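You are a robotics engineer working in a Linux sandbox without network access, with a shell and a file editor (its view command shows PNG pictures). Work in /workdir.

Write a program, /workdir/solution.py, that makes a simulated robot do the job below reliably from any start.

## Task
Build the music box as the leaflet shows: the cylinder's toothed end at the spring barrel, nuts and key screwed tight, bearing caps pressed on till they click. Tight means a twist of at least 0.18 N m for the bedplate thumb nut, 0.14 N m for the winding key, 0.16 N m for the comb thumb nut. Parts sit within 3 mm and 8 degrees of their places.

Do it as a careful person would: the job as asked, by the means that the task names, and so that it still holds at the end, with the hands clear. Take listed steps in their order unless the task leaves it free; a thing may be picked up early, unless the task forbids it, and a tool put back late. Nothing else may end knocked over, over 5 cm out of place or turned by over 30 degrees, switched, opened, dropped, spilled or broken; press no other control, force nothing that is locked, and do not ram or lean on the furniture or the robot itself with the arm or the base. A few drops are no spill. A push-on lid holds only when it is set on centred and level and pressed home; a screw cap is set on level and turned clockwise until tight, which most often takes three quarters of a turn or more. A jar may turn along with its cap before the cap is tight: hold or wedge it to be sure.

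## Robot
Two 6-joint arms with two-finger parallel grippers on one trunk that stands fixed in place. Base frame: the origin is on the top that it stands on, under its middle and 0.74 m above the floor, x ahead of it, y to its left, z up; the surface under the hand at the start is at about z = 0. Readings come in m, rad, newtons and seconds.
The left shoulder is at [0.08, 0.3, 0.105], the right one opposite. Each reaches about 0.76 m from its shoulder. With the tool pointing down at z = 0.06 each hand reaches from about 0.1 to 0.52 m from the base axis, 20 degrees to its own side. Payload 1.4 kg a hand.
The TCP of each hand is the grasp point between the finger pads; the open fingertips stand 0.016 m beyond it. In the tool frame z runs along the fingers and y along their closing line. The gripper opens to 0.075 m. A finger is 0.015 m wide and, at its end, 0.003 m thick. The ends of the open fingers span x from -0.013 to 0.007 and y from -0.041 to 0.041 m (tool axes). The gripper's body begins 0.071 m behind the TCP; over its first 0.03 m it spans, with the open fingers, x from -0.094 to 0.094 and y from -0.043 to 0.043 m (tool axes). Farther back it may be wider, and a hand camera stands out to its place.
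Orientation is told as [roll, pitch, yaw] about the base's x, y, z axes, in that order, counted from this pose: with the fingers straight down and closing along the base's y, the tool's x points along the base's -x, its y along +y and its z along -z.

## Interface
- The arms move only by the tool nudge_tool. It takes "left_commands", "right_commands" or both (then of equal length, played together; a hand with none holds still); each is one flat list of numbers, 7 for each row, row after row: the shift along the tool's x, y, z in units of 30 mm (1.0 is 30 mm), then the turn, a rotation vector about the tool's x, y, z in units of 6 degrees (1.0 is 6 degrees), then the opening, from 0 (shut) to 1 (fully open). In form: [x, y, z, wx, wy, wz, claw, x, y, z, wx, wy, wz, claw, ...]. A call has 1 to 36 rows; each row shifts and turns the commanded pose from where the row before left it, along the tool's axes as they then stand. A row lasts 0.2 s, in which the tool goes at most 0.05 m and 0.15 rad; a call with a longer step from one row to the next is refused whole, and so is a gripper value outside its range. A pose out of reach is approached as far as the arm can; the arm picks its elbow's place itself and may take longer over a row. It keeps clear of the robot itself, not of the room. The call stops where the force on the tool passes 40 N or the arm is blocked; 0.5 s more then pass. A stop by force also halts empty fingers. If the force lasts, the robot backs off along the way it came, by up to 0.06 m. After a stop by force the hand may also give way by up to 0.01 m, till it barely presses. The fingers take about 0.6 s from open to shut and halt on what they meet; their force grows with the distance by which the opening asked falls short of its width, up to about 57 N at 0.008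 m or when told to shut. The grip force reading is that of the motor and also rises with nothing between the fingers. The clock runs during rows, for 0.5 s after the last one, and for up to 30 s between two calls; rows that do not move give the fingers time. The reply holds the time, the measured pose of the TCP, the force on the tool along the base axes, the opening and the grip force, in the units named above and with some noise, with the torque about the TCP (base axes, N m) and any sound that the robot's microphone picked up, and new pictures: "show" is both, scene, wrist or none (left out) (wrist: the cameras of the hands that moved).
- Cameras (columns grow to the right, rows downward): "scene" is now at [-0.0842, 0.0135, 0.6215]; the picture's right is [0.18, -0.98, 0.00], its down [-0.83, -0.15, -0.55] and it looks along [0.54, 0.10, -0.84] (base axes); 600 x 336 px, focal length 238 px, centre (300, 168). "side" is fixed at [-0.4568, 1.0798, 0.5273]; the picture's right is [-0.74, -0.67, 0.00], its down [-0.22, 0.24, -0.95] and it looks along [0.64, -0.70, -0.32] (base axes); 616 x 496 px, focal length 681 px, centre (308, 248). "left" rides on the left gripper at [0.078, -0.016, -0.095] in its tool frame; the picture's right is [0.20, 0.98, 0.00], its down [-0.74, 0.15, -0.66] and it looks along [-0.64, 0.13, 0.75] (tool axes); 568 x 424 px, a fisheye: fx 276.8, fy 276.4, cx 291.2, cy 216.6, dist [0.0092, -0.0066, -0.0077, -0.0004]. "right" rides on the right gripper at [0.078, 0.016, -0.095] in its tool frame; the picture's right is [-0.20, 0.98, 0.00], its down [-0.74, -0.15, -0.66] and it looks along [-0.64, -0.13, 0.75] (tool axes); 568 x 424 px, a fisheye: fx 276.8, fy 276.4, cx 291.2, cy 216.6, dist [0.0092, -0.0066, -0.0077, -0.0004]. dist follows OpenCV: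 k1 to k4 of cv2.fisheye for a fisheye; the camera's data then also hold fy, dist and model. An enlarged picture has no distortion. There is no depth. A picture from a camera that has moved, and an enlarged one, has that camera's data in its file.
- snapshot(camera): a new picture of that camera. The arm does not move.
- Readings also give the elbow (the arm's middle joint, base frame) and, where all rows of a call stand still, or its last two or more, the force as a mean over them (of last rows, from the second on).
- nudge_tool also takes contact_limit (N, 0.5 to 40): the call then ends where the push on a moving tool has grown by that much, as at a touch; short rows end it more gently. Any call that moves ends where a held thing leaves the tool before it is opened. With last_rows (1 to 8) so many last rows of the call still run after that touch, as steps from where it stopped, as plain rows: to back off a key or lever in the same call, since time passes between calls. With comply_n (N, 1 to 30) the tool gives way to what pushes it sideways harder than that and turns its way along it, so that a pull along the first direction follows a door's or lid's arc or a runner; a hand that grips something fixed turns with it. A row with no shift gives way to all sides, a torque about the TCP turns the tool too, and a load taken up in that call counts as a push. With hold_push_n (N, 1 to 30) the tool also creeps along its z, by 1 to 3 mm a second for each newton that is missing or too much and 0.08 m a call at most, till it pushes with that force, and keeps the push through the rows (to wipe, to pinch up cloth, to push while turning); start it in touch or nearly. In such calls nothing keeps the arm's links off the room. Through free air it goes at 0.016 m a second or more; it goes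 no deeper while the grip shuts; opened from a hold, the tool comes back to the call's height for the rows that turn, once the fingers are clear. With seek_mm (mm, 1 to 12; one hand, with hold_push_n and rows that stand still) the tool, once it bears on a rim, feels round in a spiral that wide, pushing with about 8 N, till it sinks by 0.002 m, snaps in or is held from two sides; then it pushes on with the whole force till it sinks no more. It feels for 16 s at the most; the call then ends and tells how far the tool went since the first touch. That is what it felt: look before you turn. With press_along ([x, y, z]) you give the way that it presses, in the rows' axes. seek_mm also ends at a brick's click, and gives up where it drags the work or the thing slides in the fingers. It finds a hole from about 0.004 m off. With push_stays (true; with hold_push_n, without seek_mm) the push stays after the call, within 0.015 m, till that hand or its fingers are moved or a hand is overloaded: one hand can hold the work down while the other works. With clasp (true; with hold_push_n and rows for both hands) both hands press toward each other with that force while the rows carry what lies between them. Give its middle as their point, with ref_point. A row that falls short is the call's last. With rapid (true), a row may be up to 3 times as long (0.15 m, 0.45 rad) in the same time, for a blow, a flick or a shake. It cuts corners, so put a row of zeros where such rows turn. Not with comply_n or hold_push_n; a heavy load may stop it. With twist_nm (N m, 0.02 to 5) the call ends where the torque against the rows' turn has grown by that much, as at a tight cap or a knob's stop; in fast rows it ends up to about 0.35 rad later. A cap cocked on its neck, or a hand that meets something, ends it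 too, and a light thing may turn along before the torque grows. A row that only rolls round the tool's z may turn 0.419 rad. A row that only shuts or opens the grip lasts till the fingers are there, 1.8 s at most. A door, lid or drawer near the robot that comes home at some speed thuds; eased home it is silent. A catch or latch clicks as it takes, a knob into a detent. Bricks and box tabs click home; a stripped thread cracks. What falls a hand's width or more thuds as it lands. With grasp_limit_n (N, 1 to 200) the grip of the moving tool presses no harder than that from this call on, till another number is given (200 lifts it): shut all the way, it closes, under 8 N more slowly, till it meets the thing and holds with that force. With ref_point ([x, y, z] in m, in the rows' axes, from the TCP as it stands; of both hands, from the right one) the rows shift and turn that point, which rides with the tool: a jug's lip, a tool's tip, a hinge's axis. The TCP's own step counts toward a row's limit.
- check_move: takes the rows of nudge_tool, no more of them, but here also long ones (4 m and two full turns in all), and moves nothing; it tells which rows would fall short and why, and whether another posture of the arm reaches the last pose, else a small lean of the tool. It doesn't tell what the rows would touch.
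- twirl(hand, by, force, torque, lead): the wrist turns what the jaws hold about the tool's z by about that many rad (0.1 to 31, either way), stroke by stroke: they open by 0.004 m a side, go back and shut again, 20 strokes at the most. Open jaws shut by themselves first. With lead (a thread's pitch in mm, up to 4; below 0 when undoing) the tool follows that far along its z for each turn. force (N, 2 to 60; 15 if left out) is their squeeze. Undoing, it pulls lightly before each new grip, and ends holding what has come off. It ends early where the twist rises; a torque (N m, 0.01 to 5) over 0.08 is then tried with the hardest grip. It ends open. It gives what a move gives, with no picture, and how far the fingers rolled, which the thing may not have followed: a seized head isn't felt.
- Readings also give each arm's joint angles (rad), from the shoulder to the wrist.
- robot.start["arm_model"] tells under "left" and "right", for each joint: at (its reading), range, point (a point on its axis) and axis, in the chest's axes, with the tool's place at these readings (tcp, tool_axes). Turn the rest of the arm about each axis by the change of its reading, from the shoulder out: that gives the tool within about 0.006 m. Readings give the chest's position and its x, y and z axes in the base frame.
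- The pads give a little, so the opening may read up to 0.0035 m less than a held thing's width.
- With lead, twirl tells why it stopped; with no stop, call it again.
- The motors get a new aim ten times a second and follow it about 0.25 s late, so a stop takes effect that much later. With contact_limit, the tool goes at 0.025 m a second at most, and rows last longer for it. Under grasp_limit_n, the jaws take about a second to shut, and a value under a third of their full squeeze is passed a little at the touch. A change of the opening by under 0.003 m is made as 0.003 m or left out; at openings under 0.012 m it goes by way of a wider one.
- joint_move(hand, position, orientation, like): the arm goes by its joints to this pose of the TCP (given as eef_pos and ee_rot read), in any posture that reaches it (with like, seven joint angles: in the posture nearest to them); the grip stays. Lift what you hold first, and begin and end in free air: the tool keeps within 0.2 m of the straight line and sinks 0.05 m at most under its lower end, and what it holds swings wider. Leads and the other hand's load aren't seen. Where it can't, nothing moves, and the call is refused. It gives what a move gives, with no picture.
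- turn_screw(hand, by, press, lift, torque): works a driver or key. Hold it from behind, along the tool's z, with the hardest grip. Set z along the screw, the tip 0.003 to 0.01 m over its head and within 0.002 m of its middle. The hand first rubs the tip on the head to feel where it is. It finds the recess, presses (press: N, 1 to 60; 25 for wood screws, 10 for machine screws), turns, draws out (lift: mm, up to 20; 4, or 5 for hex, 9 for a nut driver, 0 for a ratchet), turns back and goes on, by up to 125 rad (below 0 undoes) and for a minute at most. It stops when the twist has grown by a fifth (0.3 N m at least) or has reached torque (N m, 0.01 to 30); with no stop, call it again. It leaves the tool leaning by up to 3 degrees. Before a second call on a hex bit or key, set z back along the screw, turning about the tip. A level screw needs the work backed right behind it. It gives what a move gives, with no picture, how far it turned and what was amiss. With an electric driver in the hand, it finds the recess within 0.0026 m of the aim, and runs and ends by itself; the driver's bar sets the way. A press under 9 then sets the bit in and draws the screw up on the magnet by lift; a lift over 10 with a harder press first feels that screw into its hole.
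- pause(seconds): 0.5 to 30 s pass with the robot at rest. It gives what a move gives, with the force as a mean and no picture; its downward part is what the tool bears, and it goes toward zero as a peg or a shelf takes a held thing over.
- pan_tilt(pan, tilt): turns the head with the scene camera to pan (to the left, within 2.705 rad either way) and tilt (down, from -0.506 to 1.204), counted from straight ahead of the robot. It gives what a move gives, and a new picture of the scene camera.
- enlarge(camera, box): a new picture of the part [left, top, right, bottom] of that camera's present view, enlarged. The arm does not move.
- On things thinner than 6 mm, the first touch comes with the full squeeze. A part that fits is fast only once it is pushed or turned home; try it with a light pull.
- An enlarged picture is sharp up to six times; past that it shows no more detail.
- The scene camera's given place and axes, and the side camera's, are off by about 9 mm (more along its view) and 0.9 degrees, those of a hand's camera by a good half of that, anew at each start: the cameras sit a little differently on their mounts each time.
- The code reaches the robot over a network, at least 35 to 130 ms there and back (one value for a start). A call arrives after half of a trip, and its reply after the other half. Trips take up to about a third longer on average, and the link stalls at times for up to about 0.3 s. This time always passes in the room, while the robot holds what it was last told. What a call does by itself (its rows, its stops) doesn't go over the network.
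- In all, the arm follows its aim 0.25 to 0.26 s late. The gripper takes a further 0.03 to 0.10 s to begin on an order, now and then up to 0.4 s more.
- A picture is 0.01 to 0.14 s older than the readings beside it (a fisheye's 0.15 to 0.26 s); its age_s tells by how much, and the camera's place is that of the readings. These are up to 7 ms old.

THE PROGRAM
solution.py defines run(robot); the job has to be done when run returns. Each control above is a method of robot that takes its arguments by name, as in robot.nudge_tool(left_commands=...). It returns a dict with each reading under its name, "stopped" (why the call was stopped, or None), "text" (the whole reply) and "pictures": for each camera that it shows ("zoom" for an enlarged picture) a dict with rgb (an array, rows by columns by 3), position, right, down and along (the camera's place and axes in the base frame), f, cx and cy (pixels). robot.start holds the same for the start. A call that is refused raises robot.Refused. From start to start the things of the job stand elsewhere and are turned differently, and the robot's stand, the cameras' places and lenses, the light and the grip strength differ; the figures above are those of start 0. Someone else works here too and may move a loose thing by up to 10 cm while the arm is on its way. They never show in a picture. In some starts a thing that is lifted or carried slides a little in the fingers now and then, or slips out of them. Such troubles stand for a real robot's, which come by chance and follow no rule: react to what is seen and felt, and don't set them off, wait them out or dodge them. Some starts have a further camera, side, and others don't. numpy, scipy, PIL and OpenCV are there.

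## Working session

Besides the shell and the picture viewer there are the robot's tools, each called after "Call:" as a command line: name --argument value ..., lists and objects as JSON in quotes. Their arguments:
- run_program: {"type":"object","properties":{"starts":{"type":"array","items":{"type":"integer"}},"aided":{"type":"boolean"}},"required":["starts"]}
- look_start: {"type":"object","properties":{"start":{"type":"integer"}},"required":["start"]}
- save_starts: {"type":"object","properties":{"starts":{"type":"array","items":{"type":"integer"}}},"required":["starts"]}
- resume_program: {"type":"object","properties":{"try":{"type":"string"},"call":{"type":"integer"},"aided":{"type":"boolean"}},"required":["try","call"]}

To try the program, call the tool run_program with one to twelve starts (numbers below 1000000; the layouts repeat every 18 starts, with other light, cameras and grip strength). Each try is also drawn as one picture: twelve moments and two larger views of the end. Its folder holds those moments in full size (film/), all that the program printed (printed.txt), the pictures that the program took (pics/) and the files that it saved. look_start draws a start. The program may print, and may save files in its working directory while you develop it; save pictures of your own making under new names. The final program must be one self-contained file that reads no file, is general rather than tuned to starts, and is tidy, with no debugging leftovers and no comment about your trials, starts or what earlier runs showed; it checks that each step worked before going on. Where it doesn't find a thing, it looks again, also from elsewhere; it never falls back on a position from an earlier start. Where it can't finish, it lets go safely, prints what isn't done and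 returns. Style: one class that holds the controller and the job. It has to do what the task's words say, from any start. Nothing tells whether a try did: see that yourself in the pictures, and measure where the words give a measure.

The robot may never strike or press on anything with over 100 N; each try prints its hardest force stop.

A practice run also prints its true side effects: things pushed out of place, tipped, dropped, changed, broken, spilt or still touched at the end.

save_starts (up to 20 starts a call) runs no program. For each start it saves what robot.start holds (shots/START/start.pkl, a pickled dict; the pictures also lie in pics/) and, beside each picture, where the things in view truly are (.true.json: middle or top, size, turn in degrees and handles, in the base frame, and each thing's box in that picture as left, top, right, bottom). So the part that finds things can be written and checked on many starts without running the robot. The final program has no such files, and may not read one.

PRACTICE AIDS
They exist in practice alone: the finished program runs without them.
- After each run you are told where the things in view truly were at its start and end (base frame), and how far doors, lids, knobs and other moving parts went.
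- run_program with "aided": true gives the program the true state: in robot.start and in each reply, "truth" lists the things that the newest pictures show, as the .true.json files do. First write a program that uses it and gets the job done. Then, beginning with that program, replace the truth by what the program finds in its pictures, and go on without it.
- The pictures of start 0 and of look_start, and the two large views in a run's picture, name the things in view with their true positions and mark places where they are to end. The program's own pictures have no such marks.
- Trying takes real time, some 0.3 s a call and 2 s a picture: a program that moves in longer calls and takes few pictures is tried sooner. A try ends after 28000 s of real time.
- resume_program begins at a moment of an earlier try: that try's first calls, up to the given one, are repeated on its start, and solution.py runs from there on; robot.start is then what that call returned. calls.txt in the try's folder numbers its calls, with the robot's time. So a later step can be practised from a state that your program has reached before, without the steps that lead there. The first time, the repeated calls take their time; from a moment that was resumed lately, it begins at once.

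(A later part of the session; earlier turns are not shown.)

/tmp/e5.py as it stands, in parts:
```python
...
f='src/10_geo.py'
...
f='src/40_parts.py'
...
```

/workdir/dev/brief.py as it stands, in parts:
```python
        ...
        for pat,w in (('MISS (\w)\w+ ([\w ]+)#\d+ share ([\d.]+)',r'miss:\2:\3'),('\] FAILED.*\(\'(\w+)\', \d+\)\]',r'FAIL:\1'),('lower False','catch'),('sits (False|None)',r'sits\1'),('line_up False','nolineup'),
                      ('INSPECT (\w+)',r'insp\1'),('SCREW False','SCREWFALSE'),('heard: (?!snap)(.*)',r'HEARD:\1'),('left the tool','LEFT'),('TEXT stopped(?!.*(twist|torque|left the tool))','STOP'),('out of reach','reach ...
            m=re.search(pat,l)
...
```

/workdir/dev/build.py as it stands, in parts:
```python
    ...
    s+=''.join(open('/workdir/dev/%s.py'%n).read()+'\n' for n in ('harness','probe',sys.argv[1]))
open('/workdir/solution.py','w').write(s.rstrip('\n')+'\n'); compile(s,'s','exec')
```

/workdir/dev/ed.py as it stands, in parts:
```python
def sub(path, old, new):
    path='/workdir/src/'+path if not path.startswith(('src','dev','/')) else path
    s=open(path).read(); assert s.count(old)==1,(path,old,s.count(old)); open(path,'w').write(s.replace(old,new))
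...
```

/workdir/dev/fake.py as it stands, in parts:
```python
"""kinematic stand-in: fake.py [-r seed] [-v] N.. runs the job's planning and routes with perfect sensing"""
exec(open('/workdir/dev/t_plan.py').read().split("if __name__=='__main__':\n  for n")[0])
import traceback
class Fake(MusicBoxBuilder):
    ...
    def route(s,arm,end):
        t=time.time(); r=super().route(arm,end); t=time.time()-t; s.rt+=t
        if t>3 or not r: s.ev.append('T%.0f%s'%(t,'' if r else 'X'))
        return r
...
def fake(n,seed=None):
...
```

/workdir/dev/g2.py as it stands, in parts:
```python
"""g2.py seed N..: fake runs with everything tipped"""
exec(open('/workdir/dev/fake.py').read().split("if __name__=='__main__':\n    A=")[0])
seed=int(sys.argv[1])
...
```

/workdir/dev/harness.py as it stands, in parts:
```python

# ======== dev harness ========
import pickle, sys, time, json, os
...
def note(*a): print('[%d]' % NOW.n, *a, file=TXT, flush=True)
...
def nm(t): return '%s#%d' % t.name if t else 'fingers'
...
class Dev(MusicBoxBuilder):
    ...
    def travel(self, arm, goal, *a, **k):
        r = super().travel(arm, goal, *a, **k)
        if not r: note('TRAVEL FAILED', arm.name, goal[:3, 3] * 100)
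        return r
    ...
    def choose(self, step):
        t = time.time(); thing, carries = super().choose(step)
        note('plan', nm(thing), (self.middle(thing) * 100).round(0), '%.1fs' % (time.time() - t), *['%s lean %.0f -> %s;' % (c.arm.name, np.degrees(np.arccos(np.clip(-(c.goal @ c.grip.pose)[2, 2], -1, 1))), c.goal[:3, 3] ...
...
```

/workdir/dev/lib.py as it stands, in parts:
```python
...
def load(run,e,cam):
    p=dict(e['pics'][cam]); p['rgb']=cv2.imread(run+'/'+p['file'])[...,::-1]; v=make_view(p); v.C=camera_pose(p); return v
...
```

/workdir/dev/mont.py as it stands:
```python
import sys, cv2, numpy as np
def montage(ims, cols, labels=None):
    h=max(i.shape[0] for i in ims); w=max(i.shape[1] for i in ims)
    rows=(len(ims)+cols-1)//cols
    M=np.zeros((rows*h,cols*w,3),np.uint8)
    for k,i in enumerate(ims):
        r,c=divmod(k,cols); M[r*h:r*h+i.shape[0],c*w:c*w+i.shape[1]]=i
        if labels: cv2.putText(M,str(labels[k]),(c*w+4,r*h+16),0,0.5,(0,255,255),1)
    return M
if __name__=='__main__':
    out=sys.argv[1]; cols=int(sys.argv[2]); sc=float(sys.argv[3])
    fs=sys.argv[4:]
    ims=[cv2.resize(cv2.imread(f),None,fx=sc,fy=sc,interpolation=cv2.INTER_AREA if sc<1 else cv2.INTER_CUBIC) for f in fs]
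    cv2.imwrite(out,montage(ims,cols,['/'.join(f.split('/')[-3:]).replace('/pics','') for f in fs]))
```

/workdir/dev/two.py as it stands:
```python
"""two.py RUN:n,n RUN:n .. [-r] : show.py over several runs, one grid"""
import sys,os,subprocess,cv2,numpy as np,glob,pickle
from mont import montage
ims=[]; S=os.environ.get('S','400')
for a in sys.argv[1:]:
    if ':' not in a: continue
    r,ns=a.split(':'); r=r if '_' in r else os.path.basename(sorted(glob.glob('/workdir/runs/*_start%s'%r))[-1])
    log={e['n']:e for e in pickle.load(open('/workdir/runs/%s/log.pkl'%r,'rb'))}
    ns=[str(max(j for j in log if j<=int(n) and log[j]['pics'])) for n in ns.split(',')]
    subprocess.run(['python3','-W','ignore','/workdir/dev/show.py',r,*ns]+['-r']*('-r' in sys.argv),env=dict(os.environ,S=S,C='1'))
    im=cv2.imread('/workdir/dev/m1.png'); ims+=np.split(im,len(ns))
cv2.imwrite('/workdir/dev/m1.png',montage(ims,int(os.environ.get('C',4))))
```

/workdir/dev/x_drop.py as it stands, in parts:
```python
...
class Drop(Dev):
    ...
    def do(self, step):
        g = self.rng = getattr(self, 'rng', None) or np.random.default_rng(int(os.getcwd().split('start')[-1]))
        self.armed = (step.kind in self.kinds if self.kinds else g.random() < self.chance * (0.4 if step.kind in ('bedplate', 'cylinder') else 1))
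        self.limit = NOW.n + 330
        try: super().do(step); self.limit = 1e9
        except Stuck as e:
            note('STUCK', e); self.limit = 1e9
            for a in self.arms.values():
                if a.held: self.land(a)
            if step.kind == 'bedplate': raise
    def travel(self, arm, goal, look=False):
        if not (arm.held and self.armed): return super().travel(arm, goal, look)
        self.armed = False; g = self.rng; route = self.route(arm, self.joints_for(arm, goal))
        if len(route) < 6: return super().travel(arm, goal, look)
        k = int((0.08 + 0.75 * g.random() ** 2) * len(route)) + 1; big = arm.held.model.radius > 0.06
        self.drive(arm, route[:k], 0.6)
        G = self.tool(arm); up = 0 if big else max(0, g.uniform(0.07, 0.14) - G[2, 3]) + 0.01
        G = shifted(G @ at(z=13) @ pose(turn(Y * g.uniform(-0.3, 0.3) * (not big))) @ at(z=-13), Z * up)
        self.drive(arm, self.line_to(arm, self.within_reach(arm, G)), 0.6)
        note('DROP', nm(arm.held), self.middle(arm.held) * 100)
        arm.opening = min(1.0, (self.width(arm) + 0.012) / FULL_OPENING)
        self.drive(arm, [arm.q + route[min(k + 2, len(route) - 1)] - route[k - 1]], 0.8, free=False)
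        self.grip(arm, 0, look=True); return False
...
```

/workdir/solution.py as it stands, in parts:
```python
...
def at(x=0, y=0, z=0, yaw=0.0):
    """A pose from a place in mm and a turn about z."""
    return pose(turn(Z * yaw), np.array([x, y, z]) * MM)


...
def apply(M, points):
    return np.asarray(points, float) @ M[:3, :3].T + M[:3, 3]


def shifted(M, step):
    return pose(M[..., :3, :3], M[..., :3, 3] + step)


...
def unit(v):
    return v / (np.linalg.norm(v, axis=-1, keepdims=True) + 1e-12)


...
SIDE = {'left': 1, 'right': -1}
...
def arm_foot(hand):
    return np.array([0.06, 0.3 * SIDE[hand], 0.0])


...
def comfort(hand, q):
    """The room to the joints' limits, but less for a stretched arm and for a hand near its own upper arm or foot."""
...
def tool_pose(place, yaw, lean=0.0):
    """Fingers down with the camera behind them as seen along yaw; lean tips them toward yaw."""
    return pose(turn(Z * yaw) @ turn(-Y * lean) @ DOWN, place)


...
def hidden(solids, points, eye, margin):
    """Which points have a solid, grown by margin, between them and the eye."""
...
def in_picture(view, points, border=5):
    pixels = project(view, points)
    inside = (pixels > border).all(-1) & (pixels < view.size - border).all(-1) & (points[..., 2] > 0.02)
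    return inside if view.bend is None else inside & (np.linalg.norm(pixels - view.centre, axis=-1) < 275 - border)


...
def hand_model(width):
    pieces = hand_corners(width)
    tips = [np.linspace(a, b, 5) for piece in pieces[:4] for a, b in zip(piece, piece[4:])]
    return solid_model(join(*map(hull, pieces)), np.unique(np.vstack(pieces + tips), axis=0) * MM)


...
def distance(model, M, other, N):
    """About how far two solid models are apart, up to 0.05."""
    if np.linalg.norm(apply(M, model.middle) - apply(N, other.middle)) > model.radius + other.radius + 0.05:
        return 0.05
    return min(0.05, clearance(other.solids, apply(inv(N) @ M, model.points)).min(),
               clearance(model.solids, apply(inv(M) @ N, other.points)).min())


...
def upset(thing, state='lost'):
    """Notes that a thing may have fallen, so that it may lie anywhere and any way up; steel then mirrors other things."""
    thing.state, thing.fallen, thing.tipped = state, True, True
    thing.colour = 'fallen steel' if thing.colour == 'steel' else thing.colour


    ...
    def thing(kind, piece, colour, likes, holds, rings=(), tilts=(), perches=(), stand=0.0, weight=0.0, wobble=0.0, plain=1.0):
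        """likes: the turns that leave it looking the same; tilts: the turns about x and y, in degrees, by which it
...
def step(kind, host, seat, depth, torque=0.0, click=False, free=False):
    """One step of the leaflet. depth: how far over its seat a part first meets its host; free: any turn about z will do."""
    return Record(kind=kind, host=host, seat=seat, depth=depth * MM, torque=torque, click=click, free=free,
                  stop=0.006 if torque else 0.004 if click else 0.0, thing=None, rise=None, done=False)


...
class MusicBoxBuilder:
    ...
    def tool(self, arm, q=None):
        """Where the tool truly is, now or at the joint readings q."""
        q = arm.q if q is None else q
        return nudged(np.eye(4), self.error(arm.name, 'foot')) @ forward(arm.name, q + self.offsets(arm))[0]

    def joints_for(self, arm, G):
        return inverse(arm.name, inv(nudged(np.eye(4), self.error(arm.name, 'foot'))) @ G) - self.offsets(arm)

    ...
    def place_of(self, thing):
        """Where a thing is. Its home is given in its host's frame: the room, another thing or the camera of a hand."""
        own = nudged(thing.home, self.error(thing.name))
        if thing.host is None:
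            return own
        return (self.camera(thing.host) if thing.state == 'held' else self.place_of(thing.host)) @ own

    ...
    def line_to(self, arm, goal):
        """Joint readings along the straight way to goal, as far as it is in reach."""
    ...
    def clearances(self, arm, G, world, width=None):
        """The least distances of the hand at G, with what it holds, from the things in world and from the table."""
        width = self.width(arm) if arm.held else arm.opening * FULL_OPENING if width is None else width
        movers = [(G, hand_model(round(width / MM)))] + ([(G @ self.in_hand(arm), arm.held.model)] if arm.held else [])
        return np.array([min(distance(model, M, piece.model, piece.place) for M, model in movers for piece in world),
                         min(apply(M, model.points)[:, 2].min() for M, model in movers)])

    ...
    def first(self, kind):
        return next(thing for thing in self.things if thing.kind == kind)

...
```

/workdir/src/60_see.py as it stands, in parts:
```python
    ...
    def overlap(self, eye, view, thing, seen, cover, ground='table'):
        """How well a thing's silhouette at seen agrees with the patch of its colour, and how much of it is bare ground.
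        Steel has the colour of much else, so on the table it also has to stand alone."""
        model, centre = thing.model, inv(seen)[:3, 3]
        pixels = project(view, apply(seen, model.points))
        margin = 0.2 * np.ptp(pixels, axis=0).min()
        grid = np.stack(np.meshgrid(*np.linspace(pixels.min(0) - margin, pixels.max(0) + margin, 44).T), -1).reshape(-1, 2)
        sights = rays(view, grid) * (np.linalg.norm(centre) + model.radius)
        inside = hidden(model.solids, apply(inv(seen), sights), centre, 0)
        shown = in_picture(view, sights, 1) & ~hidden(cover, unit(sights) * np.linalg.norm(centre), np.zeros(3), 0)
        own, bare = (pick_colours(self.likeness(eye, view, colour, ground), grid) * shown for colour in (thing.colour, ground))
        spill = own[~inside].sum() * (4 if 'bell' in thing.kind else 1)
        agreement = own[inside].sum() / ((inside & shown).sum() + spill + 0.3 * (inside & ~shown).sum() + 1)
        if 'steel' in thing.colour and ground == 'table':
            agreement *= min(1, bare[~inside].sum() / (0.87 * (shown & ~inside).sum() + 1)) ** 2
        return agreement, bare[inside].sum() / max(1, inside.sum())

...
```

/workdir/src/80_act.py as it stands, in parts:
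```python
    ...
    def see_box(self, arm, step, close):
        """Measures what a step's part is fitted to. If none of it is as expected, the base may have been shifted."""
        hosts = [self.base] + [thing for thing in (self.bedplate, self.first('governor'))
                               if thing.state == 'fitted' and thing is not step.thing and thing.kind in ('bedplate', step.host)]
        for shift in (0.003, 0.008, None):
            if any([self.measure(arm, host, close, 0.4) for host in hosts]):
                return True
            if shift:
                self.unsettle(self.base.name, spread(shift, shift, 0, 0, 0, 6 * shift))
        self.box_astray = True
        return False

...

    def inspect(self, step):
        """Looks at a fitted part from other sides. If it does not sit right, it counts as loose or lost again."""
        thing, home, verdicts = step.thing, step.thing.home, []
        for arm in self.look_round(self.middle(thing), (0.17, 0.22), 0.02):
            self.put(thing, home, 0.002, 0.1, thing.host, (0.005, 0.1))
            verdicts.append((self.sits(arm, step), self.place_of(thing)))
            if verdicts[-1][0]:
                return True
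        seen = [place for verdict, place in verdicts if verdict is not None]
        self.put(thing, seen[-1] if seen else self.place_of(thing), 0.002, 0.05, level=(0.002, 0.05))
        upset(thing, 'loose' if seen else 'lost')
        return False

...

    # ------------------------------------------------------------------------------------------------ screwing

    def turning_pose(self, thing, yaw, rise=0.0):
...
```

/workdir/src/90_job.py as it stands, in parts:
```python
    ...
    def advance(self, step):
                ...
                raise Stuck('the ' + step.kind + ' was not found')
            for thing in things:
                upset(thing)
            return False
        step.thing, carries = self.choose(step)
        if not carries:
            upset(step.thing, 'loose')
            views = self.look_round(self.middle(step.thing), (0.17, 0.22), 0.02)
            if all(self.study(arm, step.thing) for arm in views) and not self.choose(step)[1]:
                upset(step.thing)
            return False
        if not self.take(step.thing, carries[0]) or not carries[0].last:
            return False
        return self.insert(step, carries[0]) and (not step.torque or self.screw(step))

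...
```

```bash
cd /workdir; cat > dev/h3.py <<'E'
import pickle,os,shutil,glob,json,numpy as np
d='/workdir/runs/048_start723'; L=pickle.load(open(d+'/log.pkl','rb'))
J={f:json.load(open(f)) for f in glob.glob(d+'/pics/9??_*.json')}
for e in L:
    if 940<=e['n']<=1000:
        for c,p in e['pics'].items():
            m=[f for f,j in J.items() if f.endswith(c+'.json') and abs(j['cx']-p['cx'])<0.1 and abs(j['cy']-p['cy'])<0.1 and np.allclose(j['position'],p['position'],atol=3e-4)]
            if m: shutil.copy(m[0][:-4]+'png',d+'/'+p['file']); print(e['n'],c,os.path.basename(m[0]),end='; ')
E
python3 dev/h3.py | cut -c1-600;  S=400 python3 -W ignore dev/two.py 048_start723:973,974 -r
```

```text
941 left 998_left.json; 942 zoom 999_zoom.json; [ WARN:0@0.606] global loadsave.cpp:275 findDecoder imread_('/workdir/runs/048_start723/p0973_zoom.png'): can't open/read file: check file path/integrity
Traceback (most recent call last):
  File "/workdir/dev/show.py", line 8, in <module>
    v=load(run,e,c); k=n
  File "/workdir/dev/lib.py", line 7, in load
    p=dict(e['pics'][cam]); p['rgb']=cv2.imread(run+'/'+p['file'])[...,::-1]; v=make_view(p); v.C=camera_pose(p); return v
                                     ~~~~~~~~~~~~~~~~~~~~~~~~~~~~~^^^^^^^^^^
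TypeError: 'NoneType' object is not subscriptable
```

View /workdir/dev/m1.png

```text
read_image /workdir/dev/m1.png failed: ret.returncode=1, ret.stderr=b'convert: the picture is 25600x50 pixels; each side may be at most 4096\n'
```

```bash
cd /workdir; f(){ awk -F'[][]' -v a=$2 -v b=$3 '$2>=a && $2<=b' runs/$1/trace.txt | grep -v "see . \(base\|bedplate\)\|try \|settle\|ADVANCE" | cut -c1-165; }; grep "DROP comb#" runs/048_start731/trace.txt | head -1; f 048_start731 455 530 | head -60; ls runs/048_start731/p0[45]*.png | wc -l
```

```text
[443] DROP comb#3 [28.67 -3.69  9.45]
[457]   see r comb#3 0.93 n219 s1.9 [-2.2  0.3  1.3 -1.5  8.6 11.7]
[460]   see r comb#3 0.93 n219 s1.0 [-0.8 -0.   0.1 -6.6  1.9  4.1]
[460] plan comb#3 [29. -4.  2.] 0.6s
[463]   see r comb#3 0.89 n229 s1.4 [-0.6  1.2 -0.7  1.3  0.6  0.1]
[466]   see r comb#3 0.93 n219 s1.0 [-0.8 -0.4  0.4 -0.5  2.8  3.1]
[469]   see r comb#3 0.94 n219 s0.7 [-0.6 -0.5 -0.1 -3.8  0.1  2. ]
[469] plan comb#3 [29. -4.  2.] 0.7s
[472]   see r comb#3 0.88 n230 s1.3 [-0.1  1.  -0.5  1.7  0.2 -0.8]
[475]   see r comb#3 0.93 n219 s0.7 [-0.5 -0.3  0.3  0.   1.8  1.9]
[478]   see r comb#3 0.92 n219 s0.6 [-0.2 -0.5 -0.1 -2.9  0.5  1.9]
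[478] plan comb#3 [29. -4.  2.] 0.8s
[481]   see r comb#3 0.88 n232 s1.2 [-0.1  1.1 -0.2  2.6  0.3 -1.2]
[484]   see r comb#3 0.93 n219 s0.8 [ 0.1 -0.9  0.1 -1.4  0.9  0.8]
[487]   see r comb#3 0.94 n219 s0.5 [-0.2 -0.4 -0.  -2.9  1.   1.4]
[487] plan comb#3 [29. -4.  2.] 0.7s
[490]   see r comb#3 0.88 n232 s1.0 [-0.3  0.9 -0.2  1.2 -0.5 -0.3]
[493]   see r comb#3 0.93 n219 s0.8 [-0.2 -0.4  0.4  0.7  1.3  1.5]
[496]   see r comb#3 0.92 n219 s0.8 [-0.2 -0.6  0.1 -3.3 -0.5  1.9]
[496] plan comb#3 [29. -4.  2.] 0.9s
[499]   see r comb#3 0.88 n234 s1.2 [-0.3  1.  -0.3  2.   0.2 -1.2]
[502]   see r comb#3 0.93 n219 s0.5 [-0.2 -0.5  0.1 -0.4  1.1  1. ]
[505]   see r comb#3 0.93 n219 s0.6 [-0.4 -0.5 -0.1 -2.8  0.2  1.5]
[505] plan comb#3 [29. -4.  2.] 1.4s
[508]   see r comb#3 0.88 n234 s0.9 [-0.1  0.8 -0.1  1.7 -0.4 -1.3]
[511]   see r comb#3 0.92 n219 s0.6 [ 0.  -0.5  0.2  0.1  0.9  0.5]
[514]   see r comb#3 0.93 n219 s0.7 [-0.2 -0.7 -0.1 -3.2  0.8  1.8]
[514] plan comb#3 [29. -4.  2.] 0.9s
[517]   see r comb#3 0.89 n232 s1.2 [-0.1  1.1 -0.2  2.1 -0.1 -0.9]
[520]   see r comb#3 0.93 n219 s0.7 [-0.2 -0.6  0.1 -0.7  1.4  1. ]
[523]   see r comb#3 0.93 n219 s0.6 [-0.3 -0.5 -0.1 -2.9  0.6  0.8]
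[523] plan comb#3 [29. -4.  2.] 2.2s
[526]   see r comb#3 0.89 n232 s0.9 [ 0.   0.8  0.1  1.7 -1.  -1.4]
[529]   see r comb#3 0.94 n219 s0.9 [-0.1 -0.6  0.3 -0.2  1.6  1.4]
174
```

```bash
cd /workdir; S=450 python3 -W ignore dev/two.py 048_start731:455,457,461,463; sed -n '/^def grips/,/^def make_steps/p' src/40_parts.py | head -5; sed -n '1,152p' src/40_parts.py
```

```text
def grips(width, height, ways=(0,), x=0, y=0, leans=LEANS, depth=3, final=True):
    """Ways to hold a part by a point, with the fingertips depth beyond it; final ones may seat it. A hand that leans
    far holds a little higher, to keep the corner of its fingers off what is underneath."""
    point = np.array([x, y, height]) * MM
    return [Record(pose=tool_pose(point + Z * MM * 2 * (25 < lean < 50), np.radians(way), np.radians(lean)) @ at(z=depth - 16),
# ---------------------------------------------------------------------------------------------------- the parts

FULL_OPENING = 0.075
CLEAR = 0.016
ROUTE_ROOM = np.array([0.025, 0.05])
ARM_DOUBTS = {'joints': spread(0.015, 0.02, 0.02, 0.06, 0.03, 0.05), 'foot': spread(0.014, [0.006] * 5),
              'mount': spread([0.006] * 3, [0.008] * 3)}
CARRY, NO_WAY = 3.0, 80.0
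GOOD_FIT = 0.35
BLOCKED = 12
ROUGH = 0.15
SLOPES = np.array([(x, y, 0) for x in np.sinh(np.linspace(-2, 2, 21)) / 8 for y in np.sinh(np.linspace(-2, 2, 21)) / 8])
PITCH = 0.001
HEADROOM = 0.027
TURNING_LEAN = np.radians(14)
LEANS = (0, 10, -10, 20, -20, 30, -30, 40, -38, 48)
ROW_UNITS = np.repeat([0.03, np.radians(6)], 3)
BACKLASH = np.array([4.5, 1.5, 0.5, 0.7, 1.5, 2.2]) * 1e-3
STIFFNESS = np.array([80.0, 80, 80, 10, 10, 10])
SLACK = np.array([2.5, 2.0, 2.0, 3.0, 2.5, 3.0]) * 1e-3
LINK = np.vstack([AXES, -AXES]) * 55
CELL = 0.005
TABLE = np.stack(np.meshgrid(np.arange(-30, 160), np.arange(-200, 200), 0, indexing='ij'), -1)[:, :, 0] * CELL

# Colours as log(R / G), log(B / G) and log(G), less those of the table: the middle and the spread of each.
COLOURS = {'table': ((0, 0, -0.1), (0.05, 0.07, 0.4)), 'steel': ((0.16, 0.27, 0.25), (0.07, 0.1, 0.35)),
           'wood': ((0.62, 0.05, -0.75), (0.14, 0.14, 0.45)), 'tan': ((0.34, -0.27, -0.1), (0.06, 0.13, 0.4)),
           'orange': ((0.66, -0.55, -0.7), (0.12, 0.22, 0.5)), 'brass': ((0.36, -0.7, -0.3), (0.09, 0.28, 0.6)),
           'red': ((0.8, 0.18, -0.5), (0.15, 0.13, 0.45)), 'black': ((0.12, 0.33, -1.0), (0.09, 0.16, 0.35)),
           'fallen steel': ((0.19, 0.17, 0.1), (0.07, 0.16, 0.45))}


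def solid_model(piece, points=None):
    """Adds to a shape the surface points and the bounding sphere that collision checks use."""
    if points is None:
        points = np.vstack([outline_of(piece, eye)[0] for eye in ([1, 0.2, 1], [-0.2, 1, 1])])
        points = points[np.unique((points / 0.004).round(), axis=0, return_index=True)[1]]
    middle = (points.min(0) + points.max(0)) / 2
    return Record(**vars(piece), points=points, middle=middle, radius=np.linalg.norm(points - middle, axis=1).max())


@functools.cache
def hand_model(width):
    pieces = hand_corners(width)
    tips = [np.linspace(a, b, 5) for piece in pieces[:4] for a, b in zip(piece, piece[4:])]
    return solid_model(join(*map(hull, pieces)), np.unique(np.vstack(pieces + tips), axis=0) * MM)


def open_hand(grip):
    return hand_model(round(min(grip.width + CLEAR, FULL_OPENING) / MM))


def distance(model, M, other, N):
    """About how far two solid models are apart, up to 0.05."""
    if np.linalg.norm(apply(M, model.middle) - apply(N, other.middle)) > model.radius + other.radius + 0.05:
        return 0.05
    return min(0.05, clearance(other.solids, apply(inv(N) @ M, model.points)).min(),
               clearance(model.solids, apply(inv(M) @ N, other.points)).min())


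def rests_of(thing):
    """The ways in which a thing may be lying."""
    return thing.rests if thing.tipped else thing.rests[:1]


def upset(thing, state='lost'):
    """Notes that a thing may have fallen, so that it may lie anywhere and any way up; steel then mirrors other things."""
    thing.state, thing.fallen, thing.tipped = state, True, True
    thing.colour = 'fallen steel' if thing.colour == 'steel' else thing.colour


def folds(thing, rest):
    """In how many turns about the upright a thing that lies so looks the same."""
    return int((thing.likes[:, :3, :3] @ rest[2, :3] @ rest[2, :3] > 0.999).sum())


def resting(thing, M, floor=0.0):
    """The pose nearest to M in which a thing can rest at the height floor."""
    up, height = max(((like[:3, :3] @ rest[2, :3], rest[2, 3]) for rest in rests_of(thing) for like in thing.likes),
                     key=lambda way: way[0] @ M[2, :3])
    axis = np.cross(up, M[2, :3])
    return pose(M[:3, :3] @ turn(unit(axis) * np.arctan2(np.linalg.norm(axis), up @ M[2, :3])), [*M[:2, 3], floor + height])


def slewed(G, angle):
    """The tool turned about the upright through its fingertips."""
    tips = G @ at(z=13)
    return pose(spin(2, angle) @ tips[..., :3, :3], tips[..., :3, 3]) @ at(z=-13)


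def reversal(thing, M):
    """The half turn about the upright through its middle, for a thing at M, in its own frame."""
    return pose(p=thing.model.middle) @ pose(turn(np.pi * M[2, :3])) @ pose(p=-thing.model.middle)


def paced(aims, pace):
    """Rows along the poses in aims, all but the first, as long as pace allows, and shorter toward the end."""
    steps = np.array([gap(a, b) for a, b in zip(aims, aims[1:])])
    cost = np.maximum(np.linalg.norm(steps[:, :3], axis=1) / 0.042, np.linalg.norm(steps[:, 3:], axis=1) / 0.135) / pace
    marks = np.r_[0, np.cumsum(cost + 1e-9)]
    stops = marks[-1] - np.r_[0, 0.3, np.arange(0.9, marks[-1], 1.0)]
    rows = []
    for stop in stops[stops > 0][::-1]:
        k = min(np.searchsorted(marks, stop) - 1, len(steps) - 1)
        rows.append(nudged(aims[k], steps[k] * (stop - marks[k]) / (marks[k + 1] - marks[k])))
    return rows


def lattice_way(start, end, free, stride, effort=900):
    """A short way over the free points of a lattice, never back along its first axis; empty if none is found."""
    weights = np.array([1.5, 1.0, 2.5, 3.0])
    moves = np.array(list(itertools.product((0, 1 + stride // 3), *[(-stride, 0, stride)] * 3)))
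    queue, before = [(0.0, 0.0, tuple(start), ())], {}
    while queue and len(before) < effort:
        _, cost, node, last = heapq.heappop(queue)
        if node in before:
            continue
        before[node] = last
        if node == tuple(end):
            way = [node]
            while before[way[-1]]:
                way.append(before[way[-1]])
            return np.array(way[::-1])
        if not last or node[0] <= end[0] and free(node):
            costs = cost + np.linalg.norm(moves * weights, axis=1)
            hopes = costs + 2 * np.linalg.norm((node + moves - end) * weights, axis=1)
            for hope, onward, near in zip(hopes.tolist(), costs.tolist(), map(tuple, (node + moves).tolist())):
                if near not in before:
                    heapq.heappush(queue, (hope, onward, near, node))
    return np.zeros((0, len(start)))


def taut(way, free):
    """A way pulled straight wherever that is free, in unit steps and without its first point."""
    straight = np.linspace(way[0], way[-1], np.abs(way[-1] - way[0]).max() + 1)[1:]
    if len(way) < 3 or all(map(free, straight[:-1])):
        return list(straight)
    bend = 1 + np.linalg.norm(way - np.linspace(way[0], way[-1], len(way)), axis=1)[1:-1].argmax()
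    return taut(way[:bend + 1], free) + taut(way[bend:], free)


def fewest_joints(J, miss, scatter=0.0025):
    """The joint steps that best take out miss, where every joint that is moved adds its own scatter."""
    best = (np.inf, None)
    for used in itertools.product((False, True), repeat=6):
        step, columns = np.zeros(6), J[:, list(used)]
        if any(used):
            step[list(used)] = np.linalg.lstsq(columns, miss, rcond=None)[0]
            best = min(best, (np.sum((miss - J @ step) ** 2) + np.sum((scatter * columns) ** 2), step), key=lambda b: b[0])
    return best[1]
```

View /workdir/dev/m1.png

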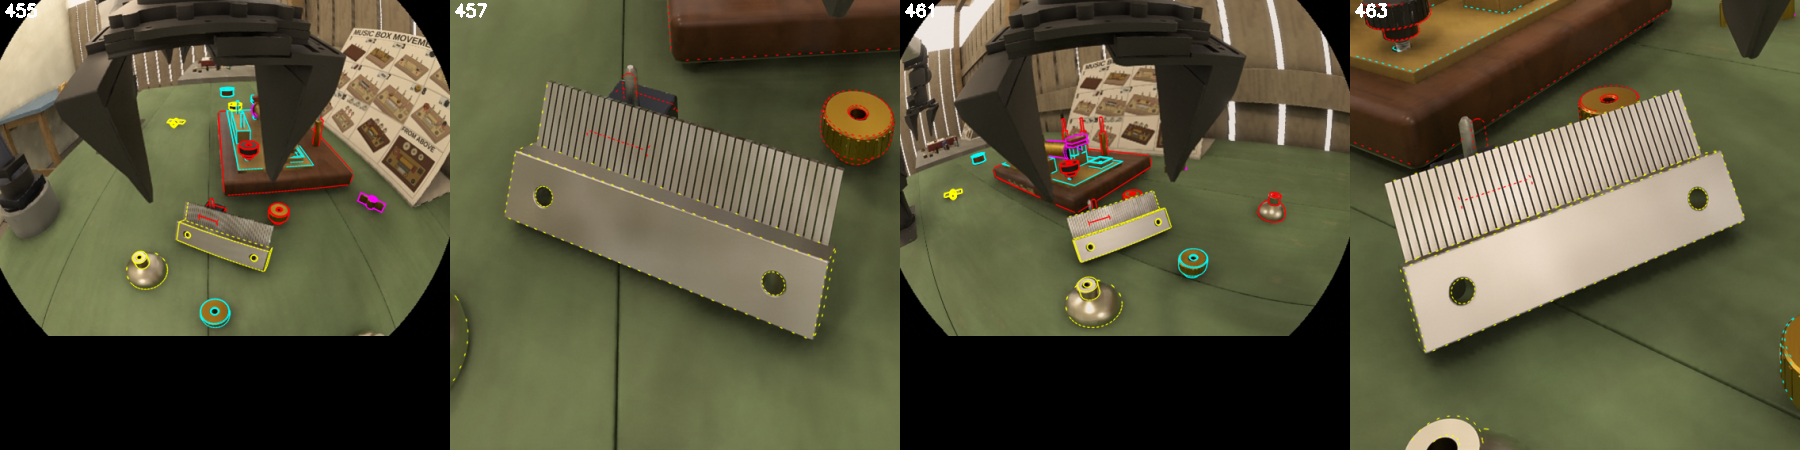

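```bash
cd /workdir/dev && python3 - <<'E'
from ed import *
sub('60_see.py','''        shown = in_picture(view, sights, 1) & ~hidden(cover, unit(sights) * np.linalg.norm(centre), np.zeros(3), 0)
''','''        depth = np.linalg.norm(centre) + 0.1 * ~inside * (thing.fallen and ground == 'table')
        shown = in_picture(view, sights, 1) & ~hidden(cover, unit(sights) * depth[:, None], np.zeros(3), 0)
''')
sub('60_see.py','''        Steel has the colour of much else, so on the table it also has to stand alone."""''','''        Steel has the colour of much else, so on the table it also has to stand alone, but for what it has fallen against."""''')
sub('80_act.py','''    # ------------------------------------------------------------------------------------------------ screwing
''','''    def shove(self, thing):
        """Pushes a thing that no grip can take a little way toward free room, with the fingers shut."""
        M, middle, world = self.place_of(thing), self.middle(thing), self.world([thing])
        tips = [*middle[:2], max(0, apply(M, thing.model.points)[:, 2].min()) + 0.004]

        def promise(way):
            rooms = [min(distance(thing.model, shifted(M, far * way), piece.model, piece.place) for piece in world) for far in (0.015, 0.04)]
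            return np.mean(rooms) - 0.3 * abs(min(np.linalg.norm(middle + 0.04 * way - arm_foot(hand)) for hand in SIDE) - 0.33)

        ways = sorted(map(heading, np.arange(12) * np.pi / 6), key=promise, reverse=True)[:7]
        for way, lean, twist, arm in itertools.product(ways, (0, 0.4, -0.3), (0, 0.8, -0.8, 1.6, -1.6), self.arms.values()):
            start = tool_pose(tips, np.arctan2(*(middle - arm_foot(arm.name))[1::-1]) + twist, lean) @ at(z=-16)
            while distance(hand_model(0), start, thing.model, M) < 0.005:
                start = shifted(start, -0.003 * way)
            path = shifted(start, np.array([0.03 * Z, 0 * Z, 0.015 * way, 0.03 * way, 0.045 * way, 0.03 * way + 0.03 * Z]))
            if (comfort(arm.name, self.joints_for(arm, path)).min() > 0.02
                    and min(self.clearances(arm, G, world, 0)[0] for G in path) > 0.002):
                self.clear_way(arm)
                self.grip(arm, 0)
                if self.travel(arm, path[0]):
                    for G in path[[1, 4, 5]]:
                        self.drive(arm, self.line_to(arm, G), 0.25, free=False)
                return

    # ------------------------------------------------------------------------------------------------ screwing
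''')
sub('90_job.py','''and not self.choose(step)[1]:
                upset(step.thing)
''','''and not self.choose(step)[1]:
                self.shove(step.thing)
                upset(step.thing)
''')
E
cd /workdir; python3 - <<'E'
s=open('dev/x_drop.py').read()
s=s.replace("""self.armed = (step.kind in self.kinds if self.kinds else g.random() < self.chance * (0.4 if step.kind in ('bedplate', 'cylinder') else 1))
        self.limit = NOW.n + 330""","""self.armed = 0 if getattr(step, 'tested', 0) else 1 if step.kind in ('bedplate', 'cylinder') else 2; step.tested = 1
        self.limit = NOW.n + 480""")
s=s.replace("note('STUCK', e); self.limit = 1e9","note('STUCK', e); self.limit = 1e9; step.done = True; step.click = False")
s=s.replace("self.armed = False; g","self.armed -= 1; g").replace("g.uniform(0.07, 0.14)","g.uniform(0.05, 0.11)").replace("(0.08 + 0.75 * g.random() ** 2)","(0.08 + 0.7 * g.random() ** 2.5)")
s=s.replace("            if step.kind == 'bedplate': raise","            if step.kind in ('bedplate', 'cylinder'): raise\n            for x in self.steps:\n                if x.host == step.kind or (step.kind, x.kind) in (('comb', 'comb nut'), ('barrel', 'key')): x.done = True")
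open('dev/x_drop.py','w').write(s)
h=open('dev/harness.py').read()
if 'def shove' not in h:
    h=h.replace("    def inspect(self, step):","    def shove(self, thing):\n        n = NOW.n; super().shove(thing); note('SHOVE', nm(thing), NOW.n - n)\n    def inspect(self, step):")
    open('dev/harness.py','w').write(h)
b=open('dev/brief.py').read()
if 'SHOVE' not in b: open('dev/brief.py','w').write(b.replace("('STUCK','STUCK'),","('STUCK','STUCK'),('SHOVE [\\w ]+#\\d+ (\\d+)',r'SHOVE\\1'),"))
E
python3 dev/build.py x_drop; cat > dev/h4.py <<'E'
exec(open('/workdir/dev/fake.py').read().split("if __name__")[0].split("\nSTOP")[0]) if False else None
import pickle,numpy as np,time,glob
src=open('/workdir/solution.py').read(); exec(src[:src.index('# ======== dev harness')])
np.set_printoptions(precision=3,suppress=True,linewidth=200)
import sys; sys.modules['__main__'].__dict__.update(globals())
class F(MusicBoxBuilder):
    def __init__(s): pass
    def grip(s,arm,w,**k): arm.opening=0
    def clear_way(s,a): pass
    def drive(s,arm,route,*a,**k):
        print('drive',arm.name,len(route),s.tool(arm,route[-1])[:3,3],s.tool(arm,route[-1])[:3,2]); arm.q=route[-1]; return True
s=F(); vars(s).update(pickle.load(open('/workdir/runs/048_start731/state_622.pkl','rb'))); s.reading=pickle.load(open('/workdir/runs/048_start731/start.pkl','rb'))
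th=s.first('comb'); print(th.state,s.middle(th),s.place_of(th)[:3,:3],s.middle(s.first('governor'))); t=time.time(); s.shove(th); print(time.time()-t)
E
python3 -W ignore dev/h4.py
```

```text
loose [ 0.294 -0.041  0.022] [[ 0.889  0.235 -0.393]
 [-0.457  0.462 -0.76 ]
 [ 0.003  0.855  0.518]] [ 0.285 -0.017  0.024]
drive right 20 [ 0.357 -0.041  0.05 ] [ 0.  0. -1.]
drive right 3 [ 0.357 -0.041  0.02 ] [-0. -0. -1.]
drive right 4 [ 0.312 -0.041  0.02 ] [-0. -0. -1.]
drive right 3 [ 0.327 -0.041  0.05 ] [-0. -0. -1.]
1.4271655082702637
```

```bash
cd /workdir
tail -32 solution.py | head -22
```

```text
        return super().call(name, **kw)
    def do(self, step):
        g = self.rng = getattr(self, 'rng', None) or np.random.default_rng(int(os.getcwd().split('start')[-1]))
        self.armed = 0 if getattr(step, 'tested', 0) else 1 if step.kind in ('bedplate', 'cylinder') else 2; step.tested = 1
        self.limit = NOW.n + 480
        try: super().do(step); self.limit = 1e9
        except Stuck as e:
            note('STUCK', e); self.limit = 1e9; step.done = True; step.click = False
            for a in self.arms.values():
                if a.held: self.land(a)
            if step.kind in ('bedplate', 'cylinder'): raise
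            for x in self.steps:
                if x.host == step.kind or (step.kind, x.kind) in (('comb', 'comb nut'), ('barrel', 'key')): x.done = True
    def travel(self, arm, goal, look=False):
        if not (arm.held and self.armed): return super().travel(arm, goal, look)
        self.armed -= 1; g = self.rng; route = self.route(arm, self.joints_for(arm, goal))
        if len(route) < 6: return super().travel(arm, goal, look)
        k = int((0.08 + 0.7 * g.random() ** 2.5) * len(route)) + 1; big = arm.held.model.radius > 0.06
        self.drive(arm, route[:k], 0.6)
        G = self.tool(arm); up = 0 if big else max(0, g.uniform(0.05, 0.11) - G[2, 3]) + 0.01
        G = shifted(G @ at(z=13) @ pose(turn(Y * g.uniform(-0.3, 0.3) * (not big))) @ at(z=-13), Z * up)
        self.drive(arm, self.line_to(arm, self.within_reach(arm, G)), 0.6)
```

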